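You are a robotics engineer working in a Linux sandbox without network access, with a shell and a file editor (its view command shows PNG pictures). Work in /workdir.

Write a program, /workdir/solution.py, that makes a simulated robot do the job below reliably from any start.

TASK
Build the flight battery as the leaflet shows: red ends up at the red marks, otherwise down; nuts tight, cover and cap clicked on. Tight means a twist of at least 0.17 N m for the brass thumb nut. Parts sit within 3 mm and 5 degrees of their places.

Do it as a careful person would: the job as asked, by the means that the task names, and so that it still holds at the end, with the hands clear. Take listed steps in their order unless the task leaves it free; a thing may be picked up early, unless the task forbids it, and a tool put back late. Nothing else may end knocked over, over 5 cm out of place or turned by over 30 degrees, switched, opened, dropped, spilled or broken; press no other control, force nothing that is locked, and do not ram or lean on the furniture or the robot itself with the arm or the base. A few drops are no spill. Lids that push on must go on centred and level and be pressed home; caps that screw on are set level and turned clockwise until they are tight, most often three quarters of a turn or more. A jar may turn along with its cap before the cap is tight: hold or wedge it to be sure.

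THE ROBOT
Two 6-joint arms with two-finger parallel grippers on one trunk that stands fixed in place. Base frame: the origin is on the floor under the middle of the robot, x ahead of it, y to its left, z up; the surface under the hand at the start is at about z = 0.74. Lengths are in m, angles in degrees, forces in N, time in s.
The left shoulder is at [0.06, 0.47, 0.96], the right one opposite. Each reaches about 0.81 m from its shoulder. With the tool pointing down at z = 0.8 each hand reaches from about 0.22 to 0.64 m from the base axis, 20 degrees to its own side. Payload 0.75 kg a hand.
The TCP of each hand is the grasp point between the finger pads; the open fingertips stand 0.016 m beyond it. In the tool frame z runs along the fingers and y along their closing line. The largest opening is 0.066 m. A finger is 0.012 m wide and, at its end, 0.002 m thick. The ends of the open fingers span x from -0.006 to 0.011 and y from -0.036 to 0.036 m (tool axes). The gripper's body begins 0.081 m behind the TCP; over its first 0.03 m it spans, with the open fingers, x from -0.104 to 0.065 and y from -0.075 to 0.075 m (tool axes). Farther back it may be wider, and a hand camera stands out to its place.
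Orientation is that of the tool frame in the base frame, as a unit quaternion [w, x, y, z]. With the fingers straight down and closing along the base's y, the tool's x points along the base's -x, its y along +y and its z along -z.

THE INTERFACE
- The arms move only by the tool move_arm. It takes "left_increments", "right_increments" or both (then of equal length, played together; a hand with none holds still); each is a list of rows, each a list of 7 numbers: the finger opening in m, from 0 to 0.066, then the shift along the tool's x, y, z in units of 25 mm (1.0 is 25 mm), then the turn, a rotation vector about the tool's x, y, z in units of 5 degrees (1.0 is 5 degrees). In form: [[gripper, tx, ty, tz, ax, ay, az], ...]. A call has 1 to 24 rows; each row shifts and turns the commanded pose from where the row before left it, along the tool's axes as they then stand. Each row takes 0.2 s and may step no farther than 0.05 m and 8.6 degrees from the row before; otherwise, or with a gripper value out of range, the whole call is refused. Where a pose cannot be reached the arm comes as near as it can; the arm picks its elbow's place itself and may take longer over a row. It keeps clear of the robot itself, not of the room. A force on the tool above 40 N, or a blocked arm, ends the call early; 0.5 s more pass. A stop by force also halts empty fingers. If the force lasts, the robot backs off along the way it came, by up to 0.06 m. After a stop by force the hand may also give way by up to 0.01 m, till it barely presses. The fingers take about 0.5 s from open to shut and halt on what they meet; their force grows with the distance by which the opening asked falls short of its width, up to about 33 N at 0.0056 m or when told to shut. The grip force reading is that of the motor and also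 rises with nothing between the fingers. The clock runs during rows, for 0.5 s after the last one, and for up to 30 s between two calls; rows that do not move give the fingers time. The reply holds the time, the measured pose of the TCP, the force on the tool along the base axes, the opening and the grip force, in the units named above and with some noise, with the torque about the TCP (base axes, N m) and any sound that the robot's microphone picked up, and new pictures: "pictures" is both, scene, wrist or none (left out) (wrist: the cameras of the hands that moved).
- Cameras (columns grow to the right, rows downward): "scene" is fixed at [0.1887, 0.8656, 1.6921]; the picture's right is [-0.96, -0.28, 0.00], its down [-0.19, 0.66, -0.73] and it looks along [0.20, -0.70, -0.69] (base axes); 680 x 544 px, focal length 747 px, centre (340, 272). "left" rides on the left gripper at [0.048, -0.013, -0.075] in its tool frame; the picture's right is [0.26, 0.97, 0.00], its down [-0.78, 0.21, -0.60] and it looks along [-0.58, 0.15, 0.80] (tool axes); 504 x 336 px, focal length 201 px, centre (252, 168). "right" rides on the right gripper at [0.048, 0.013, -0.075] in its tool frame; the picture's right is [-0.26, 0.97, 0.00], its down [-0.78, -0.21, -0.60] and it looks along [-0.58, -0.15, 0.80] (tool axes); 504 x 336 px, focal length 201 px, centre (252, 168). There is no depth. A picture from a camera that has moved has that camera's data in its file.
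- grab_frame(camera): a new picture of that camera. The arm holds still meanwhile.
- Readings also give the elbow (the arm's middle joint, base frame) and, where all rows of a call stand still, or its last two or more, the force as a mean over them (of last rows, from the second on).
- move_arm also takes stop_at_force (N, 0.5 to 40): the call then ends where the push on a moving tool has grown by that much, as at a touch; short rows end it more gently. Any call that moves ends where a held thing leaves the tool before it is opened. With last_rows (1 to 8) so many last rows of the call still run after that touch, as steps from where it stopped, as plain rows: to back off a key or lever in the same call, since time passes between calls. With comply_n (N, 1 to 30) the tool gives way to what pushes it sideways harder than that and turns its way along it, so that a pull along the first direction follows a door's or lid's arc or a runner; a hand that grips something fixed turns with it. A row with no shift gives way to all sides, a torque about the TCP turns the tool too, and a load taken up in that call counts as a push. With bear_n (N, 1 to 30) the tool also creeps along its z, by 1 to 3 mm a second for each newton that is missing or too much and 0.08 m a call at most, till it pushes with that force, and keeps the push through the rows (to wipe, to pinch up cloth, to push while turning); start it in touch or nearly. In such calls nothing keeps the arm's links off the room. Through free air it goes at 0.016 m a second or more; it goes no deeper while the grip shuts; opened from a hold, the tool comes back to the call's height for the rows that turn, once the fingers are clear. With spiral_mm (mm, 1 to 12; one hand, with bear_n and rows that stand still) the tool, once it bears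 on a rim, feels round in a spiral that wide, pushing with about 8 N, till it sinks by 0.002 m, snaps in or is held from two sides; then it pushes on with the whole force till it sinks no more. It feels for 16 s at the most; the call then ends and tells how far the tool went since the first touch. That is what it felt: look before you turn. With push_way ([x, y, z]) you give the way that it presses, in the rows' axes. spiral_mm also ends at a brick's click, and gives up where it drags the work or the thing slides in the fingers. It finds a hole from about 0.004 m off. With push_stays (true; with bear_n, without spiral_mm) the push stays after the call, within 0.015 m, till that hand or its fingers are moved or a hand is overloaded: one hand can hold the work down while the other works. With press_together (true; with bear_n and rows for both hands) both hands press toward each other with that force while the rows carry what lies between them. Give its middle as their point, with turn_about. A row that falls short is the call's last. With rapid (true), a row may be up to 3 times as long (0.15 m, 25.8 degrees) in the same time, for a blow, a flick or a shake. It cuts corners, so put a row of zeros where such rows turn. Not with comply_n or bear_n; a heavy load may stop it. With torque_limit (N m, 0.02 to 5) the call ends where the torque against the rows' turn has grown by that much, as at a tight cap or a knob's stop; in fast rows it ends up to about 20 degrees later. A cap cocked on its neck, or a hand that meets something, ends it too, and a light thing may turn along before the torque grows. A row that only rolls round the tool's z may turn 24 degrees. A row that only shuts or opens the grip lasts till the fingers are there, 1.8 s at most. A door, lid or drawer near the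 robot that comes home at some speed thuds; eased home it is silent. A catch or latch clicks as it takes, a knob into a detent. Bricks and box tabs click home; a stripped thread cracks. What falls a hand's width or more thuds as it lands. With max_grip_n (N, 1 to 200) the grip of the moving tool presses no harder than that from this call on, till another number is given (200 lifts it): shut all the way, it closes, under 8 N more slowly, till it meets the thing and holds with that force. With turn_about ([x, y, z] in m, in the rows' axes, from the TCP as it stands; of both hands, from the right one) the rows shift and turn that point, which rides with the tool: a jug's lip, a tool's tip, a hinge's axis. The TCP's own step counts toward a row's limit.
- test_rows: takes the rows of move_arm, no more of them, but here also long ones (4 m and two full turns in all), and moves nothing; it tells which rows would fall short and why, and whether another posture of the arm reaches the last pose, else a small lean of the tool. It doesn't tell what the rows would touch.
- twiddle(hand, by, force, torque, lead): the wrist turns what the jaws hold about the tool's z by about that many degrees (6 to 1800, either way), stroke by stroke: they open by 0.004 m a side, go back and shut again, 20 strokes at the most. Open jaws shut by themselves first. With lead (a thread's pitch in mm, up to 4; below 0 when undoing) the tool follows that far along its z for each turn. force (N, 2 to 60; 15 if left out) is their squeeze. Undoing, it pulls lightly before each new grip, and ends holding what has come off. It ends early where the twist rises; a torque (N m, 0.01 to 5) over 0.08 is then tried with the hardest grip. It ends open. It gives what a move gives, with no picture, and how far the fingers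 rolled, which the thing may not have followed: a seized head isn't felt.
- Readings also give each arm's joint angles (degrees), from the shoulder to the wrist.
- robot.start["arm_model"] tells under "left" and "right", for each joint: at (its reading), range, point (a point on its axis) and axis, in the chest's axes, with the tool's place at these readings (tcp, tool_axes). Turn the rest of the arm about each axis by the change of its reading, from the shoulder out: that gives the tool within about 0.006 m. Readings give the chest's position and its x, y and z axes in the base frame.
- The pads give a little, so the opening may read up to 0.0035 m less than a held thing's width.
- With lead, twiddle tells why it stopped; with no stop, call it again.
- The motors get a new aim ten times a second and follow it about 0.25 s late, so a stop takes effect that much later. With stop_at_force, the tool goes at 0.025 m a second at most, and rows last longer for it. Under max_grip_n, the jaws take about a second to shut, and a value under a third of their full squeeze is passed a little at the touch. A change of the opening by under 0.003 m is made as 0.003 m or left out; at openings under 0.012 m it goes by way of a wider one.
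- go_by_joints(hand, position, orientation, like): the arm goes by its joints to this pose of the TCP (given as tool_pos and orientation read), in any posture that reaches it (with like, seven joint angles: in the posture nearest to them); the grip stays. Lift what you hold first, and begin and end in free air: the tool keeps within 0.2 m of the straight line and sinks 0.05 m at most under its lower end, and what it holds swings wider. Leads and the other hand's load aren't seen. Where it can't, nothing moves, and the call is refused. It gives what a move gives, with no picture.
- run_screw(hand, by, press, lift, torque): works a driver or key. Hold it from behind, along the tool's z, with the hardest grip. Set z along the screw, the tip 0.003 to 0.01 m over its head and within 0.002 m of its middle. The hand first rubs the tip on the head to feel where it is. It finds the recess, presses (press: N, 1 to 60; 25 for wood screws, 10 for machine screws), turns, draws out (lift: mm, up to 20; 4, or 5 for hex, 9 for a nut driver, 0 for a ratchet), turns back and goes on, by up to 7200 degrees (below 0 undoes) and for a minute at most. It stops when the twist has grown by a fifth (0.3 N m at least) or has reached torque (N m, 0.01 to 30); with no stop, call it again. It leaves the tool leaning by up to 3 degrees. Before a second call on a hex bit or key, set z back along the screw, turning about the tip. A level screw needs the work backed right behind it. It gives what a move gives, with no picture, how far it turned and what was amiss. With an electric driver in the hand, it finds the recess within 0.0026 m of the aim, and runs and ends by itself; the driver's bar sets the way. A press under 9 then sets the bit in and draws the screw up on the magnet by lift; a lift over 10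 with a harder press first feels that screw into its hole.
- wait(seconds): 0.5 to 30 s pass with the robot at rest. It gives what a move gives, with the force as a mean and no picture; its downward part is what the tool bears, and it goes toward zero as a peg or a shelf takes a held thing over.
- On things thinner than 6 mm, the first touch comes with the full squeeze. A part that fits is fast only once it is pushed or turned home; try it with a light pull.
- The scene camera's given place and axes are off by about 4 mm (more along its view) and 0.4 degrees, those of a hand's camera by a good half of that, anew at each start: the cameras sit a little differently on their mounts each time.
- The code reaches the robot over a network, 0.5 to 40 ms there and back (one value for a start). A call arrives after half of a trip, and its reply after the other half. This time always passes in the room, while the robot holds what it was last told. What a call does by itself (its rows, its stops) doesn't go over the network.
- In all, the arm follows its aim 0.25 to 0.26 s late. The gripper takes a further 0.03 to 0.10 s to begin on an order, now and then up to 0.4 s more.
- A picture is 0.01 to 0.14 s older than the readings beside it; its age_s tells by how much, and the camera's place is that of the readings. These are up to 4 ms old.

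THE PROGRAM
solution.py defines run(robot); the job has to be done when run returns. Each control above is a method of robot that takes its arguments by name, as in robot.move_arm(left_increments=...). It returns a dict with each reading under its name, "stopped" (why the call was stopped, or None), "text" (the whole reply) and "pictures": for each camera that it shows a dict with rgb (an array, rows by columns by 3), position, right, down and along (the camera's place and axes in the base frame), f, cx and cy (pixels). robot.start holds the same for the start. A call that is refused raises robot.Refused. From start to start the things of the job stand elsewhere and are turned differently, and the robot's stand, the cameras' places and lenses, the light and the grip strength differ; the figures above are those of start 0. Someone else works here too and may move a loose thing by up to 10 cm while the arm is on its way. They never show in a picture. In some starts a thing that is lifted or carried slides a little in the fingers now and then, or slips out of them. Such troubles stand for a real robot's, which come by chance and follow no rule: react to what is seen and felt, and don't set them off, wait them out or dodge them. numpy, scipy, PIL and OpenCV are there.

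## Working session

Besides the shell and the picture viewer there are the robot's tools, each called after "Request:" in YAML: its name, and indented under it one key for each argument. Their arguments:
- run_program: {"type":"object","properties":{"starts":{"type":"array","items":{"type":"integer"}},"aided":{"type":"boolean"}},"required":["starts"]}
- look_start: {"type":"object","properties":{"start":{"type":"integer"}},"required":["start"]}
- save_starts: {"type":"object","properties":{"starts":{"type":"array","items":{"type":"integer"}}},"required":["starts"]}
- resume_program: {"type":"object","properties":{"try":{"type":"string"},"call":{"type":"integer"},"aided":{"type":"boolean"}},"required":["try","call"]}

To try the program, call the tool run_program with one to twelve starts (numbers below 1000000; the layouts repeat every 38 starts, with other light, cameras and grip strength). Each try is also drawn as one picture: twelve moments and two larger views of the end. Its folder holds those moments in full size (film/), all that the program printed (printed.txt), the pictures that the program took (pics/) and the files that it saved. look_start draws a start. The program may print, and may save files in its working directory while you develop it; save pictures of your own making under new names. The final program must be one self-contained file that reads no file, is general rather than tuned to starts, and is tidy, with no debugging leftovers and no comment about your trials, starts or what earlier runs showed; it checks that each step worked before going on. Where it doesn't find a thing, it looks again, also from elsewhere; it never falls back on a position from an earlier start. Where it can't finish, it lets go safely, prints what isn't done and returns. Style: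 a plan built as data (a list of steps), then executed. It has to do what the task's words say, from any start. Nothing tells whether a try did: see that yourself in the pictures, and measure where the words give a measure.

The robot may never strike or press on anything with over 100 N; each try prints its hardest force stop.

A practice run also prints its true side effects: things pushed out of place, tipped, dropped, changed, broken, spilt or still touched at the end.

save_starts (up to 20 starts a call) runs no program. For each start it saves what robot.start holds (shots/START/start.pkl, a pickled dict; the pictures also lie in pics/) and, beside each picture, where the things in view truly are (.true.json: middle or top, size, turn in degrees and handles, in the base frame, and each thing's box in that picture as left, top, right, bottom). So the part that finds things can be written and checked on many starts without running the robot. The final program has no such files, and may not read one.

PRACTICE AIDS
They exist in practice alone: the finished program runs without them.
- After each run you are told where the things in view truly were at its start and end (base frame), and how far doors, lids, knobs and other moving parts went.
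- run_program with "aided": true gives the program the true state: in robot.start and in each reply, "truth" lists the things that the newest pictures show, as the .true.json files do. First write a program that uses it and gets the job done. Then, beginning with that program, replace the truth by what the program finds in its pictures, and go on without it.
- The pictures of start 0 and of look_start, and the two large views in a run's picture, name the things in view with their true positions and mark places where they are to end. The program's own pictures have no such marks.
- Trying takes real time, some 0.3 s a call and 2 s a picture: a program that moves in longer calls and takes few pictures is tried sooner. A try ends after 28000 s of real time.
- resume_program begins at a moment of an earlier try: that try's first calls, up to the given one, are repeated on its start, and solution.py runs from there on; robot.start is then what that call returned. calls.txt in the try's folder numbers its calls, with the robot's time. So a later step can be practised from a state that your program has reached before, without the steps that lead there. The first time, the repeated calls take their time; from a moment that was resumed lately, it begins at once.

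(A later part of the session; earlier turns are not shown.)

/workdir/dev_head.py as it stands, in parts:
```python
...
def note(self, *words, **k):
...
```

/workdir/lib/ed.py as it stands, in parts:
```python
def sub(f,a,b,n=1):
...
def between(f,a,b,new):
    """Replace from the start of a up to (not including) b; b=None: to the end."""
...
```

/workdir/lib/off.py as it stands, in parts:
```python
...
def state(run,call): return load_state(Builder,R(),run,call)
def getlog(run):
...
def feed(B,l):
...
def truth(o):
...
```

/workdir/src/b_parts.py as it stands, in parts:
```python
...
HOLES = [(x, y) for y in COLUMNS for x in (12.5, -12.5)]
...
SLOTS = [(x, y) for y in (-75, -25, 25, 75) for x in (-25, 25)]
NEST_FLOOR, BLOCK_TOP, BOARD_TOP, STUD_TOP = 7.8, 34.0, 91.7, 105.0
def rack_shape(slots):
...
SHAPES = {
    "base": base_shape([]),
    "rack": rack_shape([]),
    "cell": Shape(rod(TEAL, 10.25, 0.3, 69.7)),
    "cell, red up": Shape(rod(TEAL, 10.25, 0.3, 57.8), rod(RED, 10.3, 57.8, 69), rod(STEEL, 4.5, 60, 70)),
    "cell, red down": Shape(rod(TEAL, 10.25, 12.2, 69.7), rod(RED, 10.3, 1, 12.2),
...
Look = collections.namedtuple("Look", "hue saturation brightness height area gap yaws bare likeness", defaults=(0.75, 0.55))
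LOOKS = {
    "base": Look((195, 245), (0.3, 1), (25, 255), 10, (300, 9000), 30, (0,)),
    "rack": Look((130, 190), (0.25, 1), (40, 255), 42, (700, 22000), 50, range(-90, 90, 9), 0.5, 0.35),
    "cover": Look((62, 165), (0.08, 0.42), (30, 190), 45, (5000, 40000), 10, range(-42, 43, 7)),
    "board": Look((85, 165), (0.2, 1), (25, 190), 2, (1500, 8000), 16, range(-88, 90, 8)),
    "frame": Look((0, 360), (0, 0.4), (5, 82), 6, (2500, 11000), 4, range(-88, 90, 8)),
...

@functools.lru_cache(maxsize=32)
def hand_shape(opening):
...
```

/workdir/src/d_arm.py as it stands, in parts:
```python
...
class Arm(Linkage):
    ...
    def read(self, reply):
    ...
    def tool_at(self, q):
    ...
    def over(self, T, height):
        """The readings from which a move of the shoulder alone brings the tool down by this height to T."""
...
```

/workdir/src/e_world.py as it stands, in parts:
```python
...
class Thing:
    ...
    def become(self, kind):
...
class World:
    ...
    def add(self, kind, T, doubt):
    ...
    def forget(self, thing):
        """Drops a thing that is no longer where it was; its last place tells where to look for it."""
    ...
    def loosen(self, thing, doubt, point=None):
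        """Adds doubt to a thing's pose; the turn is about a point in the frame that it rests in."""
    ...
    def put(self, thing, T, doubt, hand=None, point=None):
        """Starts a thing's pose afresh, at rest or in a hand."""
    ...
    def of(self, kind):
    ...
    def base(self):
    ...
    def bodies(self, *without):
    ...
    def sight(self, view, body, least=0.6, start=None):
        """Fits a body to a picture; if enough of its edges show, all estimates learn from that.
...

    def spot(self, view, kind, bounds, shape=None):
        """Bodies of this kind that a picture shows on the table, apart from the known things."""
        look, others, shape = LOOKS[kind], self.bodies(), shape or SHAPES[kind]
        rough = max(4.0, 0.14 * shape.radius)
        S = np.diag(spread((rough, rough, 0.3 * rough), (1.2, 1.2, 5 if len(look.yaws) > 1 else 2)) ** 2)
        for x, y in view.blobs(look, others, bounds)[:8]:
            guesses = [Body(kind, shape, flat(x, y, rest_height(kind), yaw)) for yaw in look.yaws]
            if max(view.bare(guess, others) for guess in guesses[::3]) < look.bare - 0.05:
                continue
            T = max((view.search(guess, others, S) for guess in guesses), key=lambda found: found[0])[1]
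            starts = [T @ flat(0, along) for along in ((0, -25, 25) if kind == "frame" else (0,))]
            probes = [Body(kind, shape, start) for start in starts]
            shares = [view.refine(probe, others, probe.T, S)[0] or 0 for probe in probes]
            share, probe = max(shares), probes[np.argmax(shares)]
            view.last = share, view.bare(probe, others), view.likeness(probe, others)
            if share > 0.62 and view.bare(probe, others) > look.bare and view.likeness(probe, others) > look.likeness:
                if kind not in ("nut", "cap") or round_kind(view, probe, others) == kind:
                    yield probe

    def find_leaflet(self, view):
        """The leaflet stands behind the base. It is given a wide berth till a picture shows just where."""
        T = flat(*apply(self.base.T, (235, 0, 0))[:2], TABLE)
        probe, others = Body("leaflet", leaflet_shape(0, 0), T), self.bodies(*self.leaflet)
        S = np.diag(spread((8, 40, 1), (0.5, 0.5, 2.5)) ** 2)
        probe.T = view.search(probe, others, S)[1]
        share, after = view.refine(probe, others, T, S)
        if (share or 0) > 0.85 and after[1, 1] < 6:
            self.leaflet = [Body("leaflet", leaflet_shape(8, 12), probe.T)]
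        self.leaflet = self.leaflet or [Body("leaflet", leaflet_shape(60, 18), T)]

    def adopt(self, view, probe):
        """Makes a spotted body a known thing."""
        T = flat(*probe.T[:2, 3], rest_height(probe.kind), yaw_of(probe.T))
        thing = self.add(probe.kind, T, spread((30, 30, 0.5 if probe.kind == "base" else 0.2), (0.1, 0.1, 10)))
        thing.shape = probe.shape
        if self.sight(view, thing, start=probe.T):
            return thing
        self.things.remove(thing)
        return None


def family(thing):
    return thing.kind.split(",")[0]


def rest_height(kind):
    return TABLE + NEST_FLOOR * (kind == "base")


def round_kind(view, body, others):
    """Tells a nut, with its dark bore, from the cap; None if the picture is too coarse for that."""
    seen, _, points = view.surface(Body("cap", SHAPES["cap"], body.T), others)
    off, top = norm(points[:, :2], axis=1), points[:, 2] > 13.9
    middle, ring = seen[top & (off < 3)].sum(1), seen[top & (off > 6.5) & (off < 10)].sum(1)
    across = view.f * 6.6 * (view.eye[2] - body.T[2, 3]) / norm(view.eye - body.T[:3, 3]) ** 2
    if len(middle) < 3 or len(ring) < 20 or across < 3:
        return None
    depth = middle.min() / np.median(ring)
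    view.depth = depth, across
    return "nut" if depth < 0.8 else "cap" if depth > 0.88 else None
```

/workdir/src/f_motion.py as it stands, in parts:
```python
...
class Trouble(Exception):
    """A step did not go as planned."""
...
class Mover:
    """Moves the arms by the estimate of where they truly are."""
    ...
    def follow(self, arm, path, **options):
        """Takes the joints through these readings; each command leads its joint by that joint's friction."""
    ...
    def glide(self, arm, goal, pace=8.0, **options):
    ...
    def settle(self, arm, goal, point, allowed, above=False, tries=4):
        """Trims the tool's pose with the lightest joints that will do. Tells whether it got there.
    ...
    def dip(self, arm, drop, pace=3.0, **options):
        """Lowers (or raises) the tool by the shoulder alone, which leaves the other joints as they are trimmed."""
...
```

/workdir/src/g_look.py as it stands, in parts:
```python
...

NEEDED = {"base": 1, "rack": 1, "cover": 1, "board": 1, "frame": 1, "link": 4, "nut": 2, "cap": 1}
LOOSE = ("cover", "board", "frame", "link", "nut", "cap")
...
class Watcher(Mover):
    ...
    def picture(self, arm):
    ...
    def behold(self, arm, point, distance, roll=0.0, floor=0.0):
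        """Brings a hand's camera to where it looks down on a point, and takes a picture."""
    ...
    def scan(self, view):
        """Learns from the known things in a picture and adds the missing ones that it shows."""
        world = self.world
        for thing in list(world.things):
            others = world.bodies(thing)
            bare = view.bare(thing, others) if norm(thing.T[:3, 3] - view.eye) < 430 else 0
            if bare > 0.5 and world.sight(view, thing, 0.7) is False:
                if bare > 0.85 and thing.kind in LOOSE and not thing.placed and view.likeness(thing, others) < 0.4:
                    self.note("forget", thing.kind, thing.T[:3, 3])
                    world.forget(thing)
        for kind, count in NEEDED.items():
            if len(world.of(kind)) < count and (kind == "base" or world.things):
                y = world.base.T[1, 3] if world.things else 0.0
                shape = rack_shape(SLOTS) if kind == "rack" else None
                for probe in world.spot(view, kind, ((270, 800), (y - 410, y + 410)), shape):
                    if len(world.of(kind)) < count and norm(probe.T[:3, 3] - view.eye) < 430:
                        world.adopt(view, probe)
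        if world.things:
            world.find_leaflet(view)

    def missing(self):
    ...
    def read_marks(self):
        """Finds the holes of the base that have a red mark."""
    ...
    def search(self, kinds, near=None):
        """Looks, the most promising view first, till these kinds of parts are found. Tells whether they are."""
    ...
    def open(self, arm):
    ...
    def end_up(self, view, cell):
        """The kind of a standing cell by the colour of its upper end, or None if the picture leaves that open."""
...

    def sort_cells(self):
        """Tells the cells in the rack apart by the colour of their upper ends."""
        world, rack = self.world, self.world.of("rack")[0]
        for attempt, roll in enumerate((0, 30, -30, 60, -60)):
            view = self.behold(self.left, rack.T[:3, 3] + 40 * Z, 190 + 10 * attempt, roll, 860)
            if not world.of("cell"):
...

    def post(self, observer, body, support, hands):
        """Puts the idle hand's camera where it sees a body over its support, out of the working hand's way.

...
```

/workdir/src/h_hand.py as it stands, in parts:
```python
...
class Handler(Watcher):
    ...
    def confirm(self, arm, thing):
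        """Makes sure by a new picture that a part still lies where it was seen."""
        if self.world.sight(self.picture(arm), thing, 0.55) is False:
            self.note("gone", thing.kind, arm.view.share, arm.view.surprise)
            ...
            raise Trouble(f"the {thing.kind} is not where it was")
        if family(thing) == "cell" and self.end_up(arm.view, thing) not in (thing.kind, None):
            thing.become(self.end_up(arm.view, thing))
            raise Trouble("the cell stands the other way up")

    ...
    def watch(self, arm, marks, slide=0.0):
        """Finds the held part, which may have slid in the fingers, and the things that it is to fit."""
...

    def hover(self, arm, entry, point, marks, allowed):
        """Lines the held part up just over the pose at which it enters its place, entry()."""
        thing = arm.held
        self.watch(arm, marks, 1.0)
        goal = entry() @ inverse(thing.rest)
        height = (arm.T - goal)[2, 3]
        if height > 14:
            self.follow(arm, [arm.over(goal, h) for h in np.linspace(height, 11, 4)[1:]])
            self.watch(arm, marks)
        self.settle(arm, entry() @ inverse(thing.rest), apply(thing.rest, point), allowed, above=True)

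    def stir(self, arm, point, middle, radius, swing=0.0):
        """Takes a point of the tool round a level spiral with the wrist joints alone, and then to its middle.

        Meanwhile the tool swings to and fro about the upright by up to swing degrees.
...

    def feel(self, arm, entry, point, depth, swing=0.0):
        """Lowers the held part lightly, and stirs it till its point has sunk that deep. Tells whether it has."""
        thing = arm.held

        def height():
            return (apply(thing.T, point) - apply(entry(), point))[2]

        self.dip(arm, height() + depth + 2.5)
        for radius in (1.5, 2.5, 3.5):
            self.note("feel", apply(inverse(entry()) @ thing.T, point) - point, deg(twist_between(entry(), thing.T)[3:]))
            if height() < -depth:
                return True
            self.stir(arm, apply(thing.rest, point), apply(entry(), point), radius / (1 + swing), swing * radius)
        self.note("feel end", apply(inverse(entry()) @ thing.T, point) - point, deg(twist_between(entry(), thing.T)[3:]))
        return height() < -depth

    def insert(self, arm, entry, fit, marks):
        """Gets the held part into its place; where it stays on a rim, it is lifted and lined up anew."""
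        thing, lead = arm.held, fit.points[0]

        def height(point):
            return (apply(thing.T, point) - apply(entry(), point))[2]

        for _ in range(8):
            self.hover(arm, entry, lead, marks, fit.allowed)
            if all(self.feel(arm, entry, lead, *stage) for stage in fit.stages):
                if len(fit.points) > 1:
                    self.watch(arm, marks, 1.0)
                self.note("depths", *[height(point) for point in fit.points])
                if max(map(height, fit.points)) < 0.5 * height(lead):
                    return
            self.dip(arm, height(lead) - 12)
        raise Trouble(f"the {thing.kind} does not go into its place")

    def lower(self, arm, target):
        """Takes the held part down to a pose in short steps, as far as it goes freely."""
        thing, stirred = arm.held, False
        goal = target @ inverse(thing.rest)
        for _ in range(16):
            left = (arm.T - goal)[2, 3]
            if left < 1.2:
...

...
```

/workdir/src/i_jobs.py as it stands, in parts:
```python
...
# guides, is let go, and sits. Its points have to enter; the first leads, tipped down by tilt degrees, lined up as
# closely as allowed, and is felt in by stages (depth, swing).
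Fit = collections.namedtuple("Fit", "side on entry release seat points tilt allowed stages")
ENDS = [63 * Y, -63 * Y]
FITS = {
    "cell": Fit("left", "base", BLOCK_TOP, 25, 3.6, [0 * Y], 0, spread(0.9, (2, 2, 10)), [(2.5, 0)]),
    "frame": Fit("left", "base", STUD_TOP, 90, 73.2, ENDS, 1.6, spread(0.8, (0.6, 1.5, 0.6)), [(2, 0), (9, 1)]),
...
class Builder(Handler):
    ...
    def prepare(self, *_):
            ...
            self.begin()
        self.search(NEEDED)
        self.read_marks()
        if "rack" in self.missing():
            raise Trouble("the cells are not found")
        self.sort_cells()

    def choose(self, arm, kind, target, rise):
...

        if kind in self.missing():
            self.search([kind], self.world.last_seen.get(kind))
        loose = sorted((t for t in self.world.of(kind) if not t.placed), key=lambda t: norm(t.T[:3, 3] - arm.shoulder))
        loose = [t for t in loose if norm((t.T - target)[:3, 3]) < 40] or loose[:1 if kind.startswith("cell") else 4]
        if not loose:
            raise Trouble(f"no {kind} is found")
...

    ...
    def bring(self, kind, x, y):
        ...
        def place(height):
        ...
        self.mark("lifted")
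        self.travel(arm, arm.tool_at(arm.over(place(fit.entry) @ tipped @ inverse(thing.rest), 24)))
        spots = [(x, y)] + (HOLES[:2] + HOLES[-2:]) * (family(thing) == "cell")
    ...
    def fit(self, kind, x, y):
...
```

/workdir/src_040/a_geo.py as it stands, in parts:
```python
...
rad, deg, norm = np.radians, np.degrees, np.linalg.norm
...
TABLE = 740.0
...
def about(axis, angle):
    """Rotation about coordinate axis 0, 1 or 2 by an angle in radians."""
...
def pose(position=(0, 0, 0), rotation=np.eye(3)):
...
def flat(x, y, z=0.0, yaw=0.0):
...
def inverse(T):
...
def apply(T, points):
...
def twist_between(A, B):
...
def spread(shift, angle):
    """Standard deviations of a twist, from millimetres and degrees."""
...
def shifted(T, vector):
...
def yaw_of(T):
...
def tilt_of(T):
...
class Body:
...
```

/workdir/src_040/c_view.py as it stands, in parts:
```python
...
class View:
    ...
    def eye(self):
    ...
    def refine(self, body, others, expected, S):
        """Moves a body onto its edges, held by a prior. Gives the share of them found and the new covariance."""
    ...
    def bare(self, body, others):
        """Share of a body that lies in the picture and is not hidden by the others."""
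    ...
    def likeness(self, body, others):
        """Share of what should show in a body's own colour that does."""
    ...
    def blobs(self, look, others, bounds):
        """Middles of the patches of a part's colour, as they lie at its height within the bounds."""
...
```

View /workdir/v/m.png

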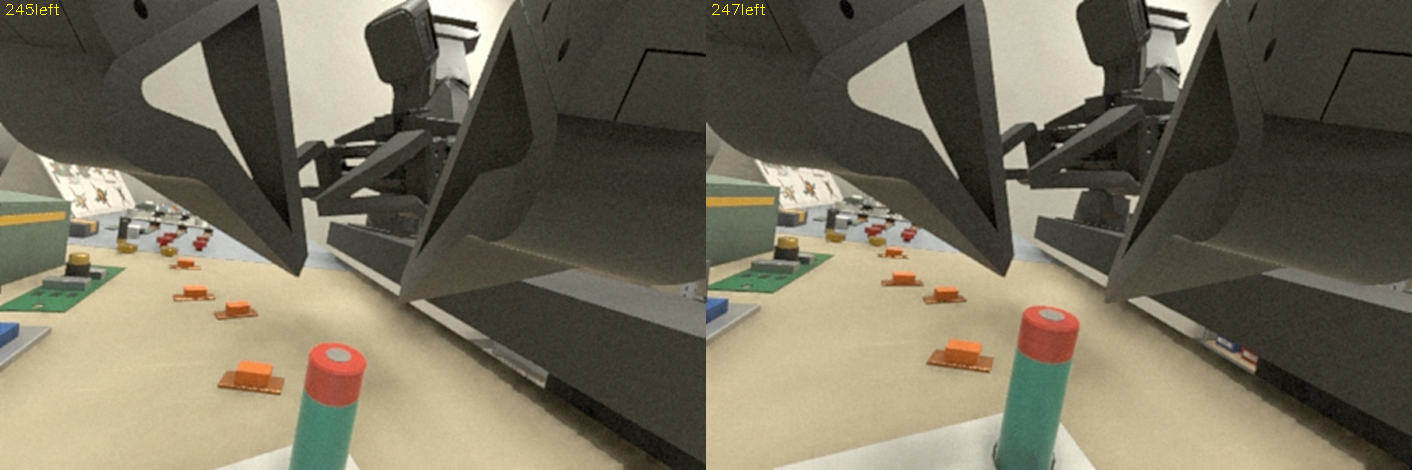

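```bash
cd /workdir && python3 - <<'E'
exec(open('lib/ed.py').read())
# approach, insertion
between('h_hand.py','    def hover(','    def stir(','''    def hover(self, arm, entry, point, marks, allowed):
        """Lines the held part up just over the pose at which it enters its place, entry(). Tells whether it got there."""
        thing = arm.held
        self.watch(arm, marks, 1.0)
        goal = entry() @ inverse(thing.rest)
        height = (arm.T - goal)[2, 3]
        if height > 14:
            self.follow(arm, [arm.over(shifted(goal, (h - 11) * Z), 11) for h in np.linspace(height, 11, 4)[1:]])
            self.watch(arm, marks)
        goal = entry() @ inverse(thing.rest)
        self.settle(arm, goal, apply(thing.rest, point), allowed, above=True)
        return (arm.T - goal)[2, 3] < 20

''')
between('h_hand.py','    def feel(','    def lower(','''    def feel(self, arm, entry, point, depth, swing=0.0):
        """Lowers the held part lightly, and stirs it till its point has sunk that deep.

        Gives the number of tries that this took, or 0 if it has not sunk.
        """
        thing = arm.held

        def height():
            return (apply(thing.T, point) - apply(entry(), point))[2]

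        self.dip(arm, height() + depth + 2.5)
        for tries, radius in enumerate((1.5, 2.5, 3.5, 0), 1):
            self.note("feel", apply(inverse(entry()) @ thing.T, point) - point, deg(twist_between(entry(), thing.T)[3:]))
            if height() < -depth:
                return tries
            if radius:
                self.stir(arm, apply(thing.rest, point), apply(entry(), point), radius / (1 + swing), swing * radius)
        return 0

    def insert(self, arm, entry, fit, marks):
        """Gets the held part into its place; where it stays on a rim, it is lifted and lined up anew."""
        thing, lead = arm.held, fit.points[0]

        def off():
            return apply(thing.T, fit.points) - apply(entry(), fit.points)

        for _ in range(8):
            if not self.hover(arm, entry, lead, marks, fit.allowed):
                for rise in (off()[0, 2] + 6, 24):
                    self.glide(arm, shifted(entry() @ inverse(thing.rest), fit.aside + rise * Z), 4)
                continue
            tries = 1
            for stage in fit.stages:
                tries = tries and tries * self.feel(arm, entry, lead, *stage)
            if tries > 1 or tries and len(fit.points) > 1:
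                self.watch(arm, marks, 1.0)
            self.note("depths", tries, off().ravel())
            if tries and off()[:, 2].max() < min(0.5 * off()[0, 2], -0.5) and norm(off()[:, :2], axis=1).max() < 5:
                return
            self.dip(arm, off()[0, 2] - 12)
        raise Trouble(f"the {thing.kind} does not go into its place")

''')
sub('i_jobs.py','''# closely as allowed, and is felt in by stages (depth, swing).
Fit = collections.namedtuple("Fit", "side on entry release seat points tilt allowed stages")''','''# closely as allowed, and is felt in by stages (depth, swing). It comes down this far aside, to pass its neighbours.
Fit = collections.namedtuple("Fit", "side on entry release seat points tilt allowed stages aside", defaults=[0 * Y])''')
sub('i_jobs.py','spread(0.9, (2, 2, 10)), [(2.5, 0)]),','spread(0.9, (2, 2, 10)), [(2.5, 0)], 4 * Y - 3 * X),')
sub('i_jobs.py','arm.tool_at(arm.over(place(fit.entry) @ tipped @ inverse(thing.rest), 24))','shifted(place(fit.entry) @ tipped @ inverse(thing.rest), fit.aside + 24 * Z)')
between('h_hand.py','        if self.world.sight(self.picture(arm), thing, 0.55) is False:','        if family(thing) == "cell"','''        view = self.picture(arm)
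        for size in (2, 6, 0):
            if self.world.sight(view, thing, 0.55) is not False:
                break
            self.world.loosen(thing, spread((size, size, size / 3), (0.05, 0.05, size)))
        else:
            self.note("gone", thing.kind, arm.view.share, arm.view.surprise)
            self.world.forget(thing)
            raise Trouble(f"the {thing.kind} is not where it was")
''')
sub('h_hand.py','''self.end_up(arm.view, thing) not in (thing.kind, None):
            thing.become(self.end_up(arm.view, thing))''','''self.end_up(view, thing) not in (thing.kind, None):
            thing.become(self.end_up(view, thing))''')

# stray cells
sub('b_parts.py','''    "cover": Look(''','''    "cell": Look((130, 190), (0.25, 1), (40, 255), 15, (300, 3500), 4, range(-90, 90, 15), 0.75, 0.35),
    "cover": Look(''')
sub('b_parts.py','''@functools''','''# The ways in which a part may rest on the table, if not just on its underside.
STANCES = {"base": [flat(0, 0, NEST_FLOOR)], "cell": [flat(0, 0), pose((-35, 0, 10.25), about(1, np.pi / 2))]}


@functools''')
between('e_world.py','    def spot(','    def find_leaflet','''    def spot(self, view, kind, bounds, shape):
        """Bodies of this kind that a picture shows on the table, apart from the known things; each with its stance."""
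        look, others = LOOKS[kind], self.bodies()
        rough = 12.0 if kind == "cell" else max(4.0, 0.14 * shape.radius)
        S = np.diag(spread((rough, rough, 0.3 * rough), (1.2, 1.2, 5 if len(look.yaws) > 1 else 2)) ** 2)
        for (x, y), stance in itertools.product(view.blobs(look, others, bounds)[:8], STANCES.get(kind, [np.eye(4)])):
            guesses = [Body(kind, shape, flat(x, y, TABLE, yaw) @ stance) for yaw in look.yaws]
            if max(view.bare(guess, others) for guess in guesses[::3]) < look.bare - 0.05:
                continue
            T = max((view.search(guess, others, S) for guess in guesses), key=lambda found: found[0])[1]
            starts = [T @ flat(0, along) for along in ((0, -25, 25) if kind == "frame" else (0,))]
            probes = [Body(kind, shape, start) for start in starts]
            shares = [view.refine(probe, others, probe.T, S)[0] or 0 for probe in probes]
            share, probe = max(shares), probes[np.argmax(shares)]
            view.last = share, view.bare(probe, others), view.likeness(probe, others)
            if share > 0.62 and view.bare(probe, others) > look.bare and view.likeness(probe, others) > look.likeness:
                if kind not in ("nut", "cap") or round_kind(view, probe, others) == kind:
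                    yield probe, stance
                    others = self.bodies()

''')
between('e_world.py','    def adopt(','def family','''    def adopt(self, view, probe, stance):
        """Makes a spotted body a known thing."""
        foot = probe.T @ inverse(stance)
        T = flat(*foot[:2, 3], TABLE, yaw_of(foot)) @ stance
        thing = self.add(probe.kind, T, spread((30, 30, 0.5 if probe.kind == "base" else 0.2), (0.1, 0.1, 10)))
        thing.shape = probe.shape
        if not self.sight(view, thing, start=probe.T):
            self.things.remove(thing)


''')
between('e_world.py','def rest_height','def round_kind','')
sub('g_look.py','"rack": 1, "cover"','"rack": 1, "cell": 8, "cover"')
between('g_look.py','        for kind, count in NEEDED.items():\n            if len(world.of(kind))','        if world.things:\n            world.find_leaflet','''        for kind in self.missing():
            if kind == "base" or world.of("cell" if kind == "cell" else "base"):
                y = world.base.T[1, 3] if world.things else 0.0
                shape = rack_shape(SLOTS) if kind == "rack" else SHAPES[kind]
                for probe, stance in world.spot(view, kind, ((270, 800), (y - 410, y + 410)), shape):
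                    if kind in self.missing() and norm(probe.T[:3, 3] - view.eye) < 430:
                        world.adopt(view, probe, stance)
        self.name_cells(view)
''')
between('g_look.py','    def sort_cells(','    def post(','''    def name_cells(self, view):
        """Tells new cells apart by their upper ends. One that lies flat counts as of the kind that is short."""
        world = self.world
        for cell in [t for t in world.things if t.kind == "cell"]:
            kind = self.end_up(view, cell)
            if kind and tilt_of(cell.T) > 45 and len(world.of(kind)) >= len(HOLES) / 2:
                kind = "cell, red down" if kind == "cell, red up" else "cell, red up"
                world.put(cell, cell.T @ pose(70 * Z, about(0, np.pi)), spread((2, 2, 0.2), (0.1, 0.1, 3)))
            cell.become(kind or "cell")
            if not (kind and world.sight(view, cell, 0.5)):
                world.things.remove(cell)
            self.note(cell.kind, view.share)

    def find_cells(self):
        """Looks for the missing cells in the slots of the rack, and then on the table."""
        world, rack = self.world, self.world.of("rack")[0]
        for attempt, roll in enumerate((0, 30, -30, 60, -60)):
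            view = self.behold(self.left, rack.T[:3, 3] + 40 * Z, 190 + 10 * attempt, roll, 860)
            if world.sight(view, rack):
                rack.shape = SHAPES["rack"]
                for T in (rack.T @ flat(x, y, 6) for x, y in SLOTS):
                    if all(norm((cell.T - T)[:2, 3]) > 15 for cell in world.of("cell")):
                        world.add("cell", T, spread((1.5, 1.5, 0.5), (0.5, 0.5, 1)))
                self.name_cells(view)
            if "cell" not in self.missing():
                return
        self.search(["cell"], world.last_seen.get("cell"))

''')
sub('i_jobs.py','''        self.search(NEEDED)
        self.read_marks()
        if "rack" in self.missing():
            raise Trouble("the cells are not found")
        self.sort_cells()
''','''        self.search(("rack",) + LOOSE)
        self.read_marks()
        if "rack" in self.missing():
            raise Trouble("the cells are not found")
''')
sub('i_jobs.py','''        if kind in self.missing():
            self.search([kind], self.world.last_seen.get(kind))
''','''        if kind in self.missing():
            self.search([kind], self.world.last_seen.get(kind))
        elif kind.startswith("cell") and "cell" in self.missing():
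            self.find_cells()
''')
E
./build.sh full.py
cat > t.py <<'E'
exec(open('/workdir/lib/off.py').read())
Mover.note=lambda *a,**k:None
import time
# stray cells in the logged pictures after the drops
for st,call in ((4,None),(5,None),(8,None),(12,None),(7,None),(11,None)):
    run='041_start%d'%st; notes=open('runs/%s/notes.txt'%run).read().split('\n')
    sts=[int(l.split()[0]) for l in notes if 'STATE' in l]; t0=[int(l.split()[0]) for l in notes if 'TROUBLE' in l][0]
    c=[s for s in sts if s>=t0][0] if st not in (12,7) else [s for s in sts if s<t0][-1]
    B=state(run,c); start,L=getlog(run)
    for a in B.arms:
        if a.held: B.world.forget(a.held)
    for t in B.world.of('cell'):
        if not t.placed and t.T[0,3]>540 and abs(t.T[1,3]+30)<60: B.world.forget(t)
    print(st,c,len(L),[np.round(1000*np.array(t['centre'])) for t in truth(L[-1]['o']) if t['name']=='round cell' and t['centre'][2]<.76])
    for n,l in list(enumerate(L))[c:]:
        v=feed(B,l)
        if v is None: continue
        B.world.sight(v,B.world.base); v.last=None
        for p,s in B.world.spot(v,'cell',((270,800),(-400,400)),SHAPES['cell']): print('   ',n+1,v.arm.side,apply(p.T,35*Z),round(tilt_of(p.T)),np.round(v.last,2),B.end_up(v,p))
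E
python3 t.py
```

```text
4 194 235 [array([674., -23., 750.])]
5 153 262 [array([419.,  31., 751.]), array([715., -12., 751.])]
    251 right [416.69  31.64 746.68] 91 [0.91 1.   0.56] cell, red down
    254 right [419.97  27.49 749.34] 90 [0.9  1.   0.56] cell, red down
    261 left [696.19 -19.83 758.41] 90 [0.69 1.   0.64] cell, red up
    262 right [417.24  30.48 747.61] 91 [0.92 1.   0.55] cell, red down
    262 right [706.74 -39.25 761.91] 90 [0.68 1.   0.44] cell, red up
8 189 264 [array([653., -97., 750.])]
12 264 277 [array([440.,  67., 750.])]
7 146 160 [array([478., -79., 751.])]
    158 left [481.26 -72.31 741.94] 90 [0.64 1.   0.47] cell, red up
11 206 267 [array([675., -67., 751.])]
```

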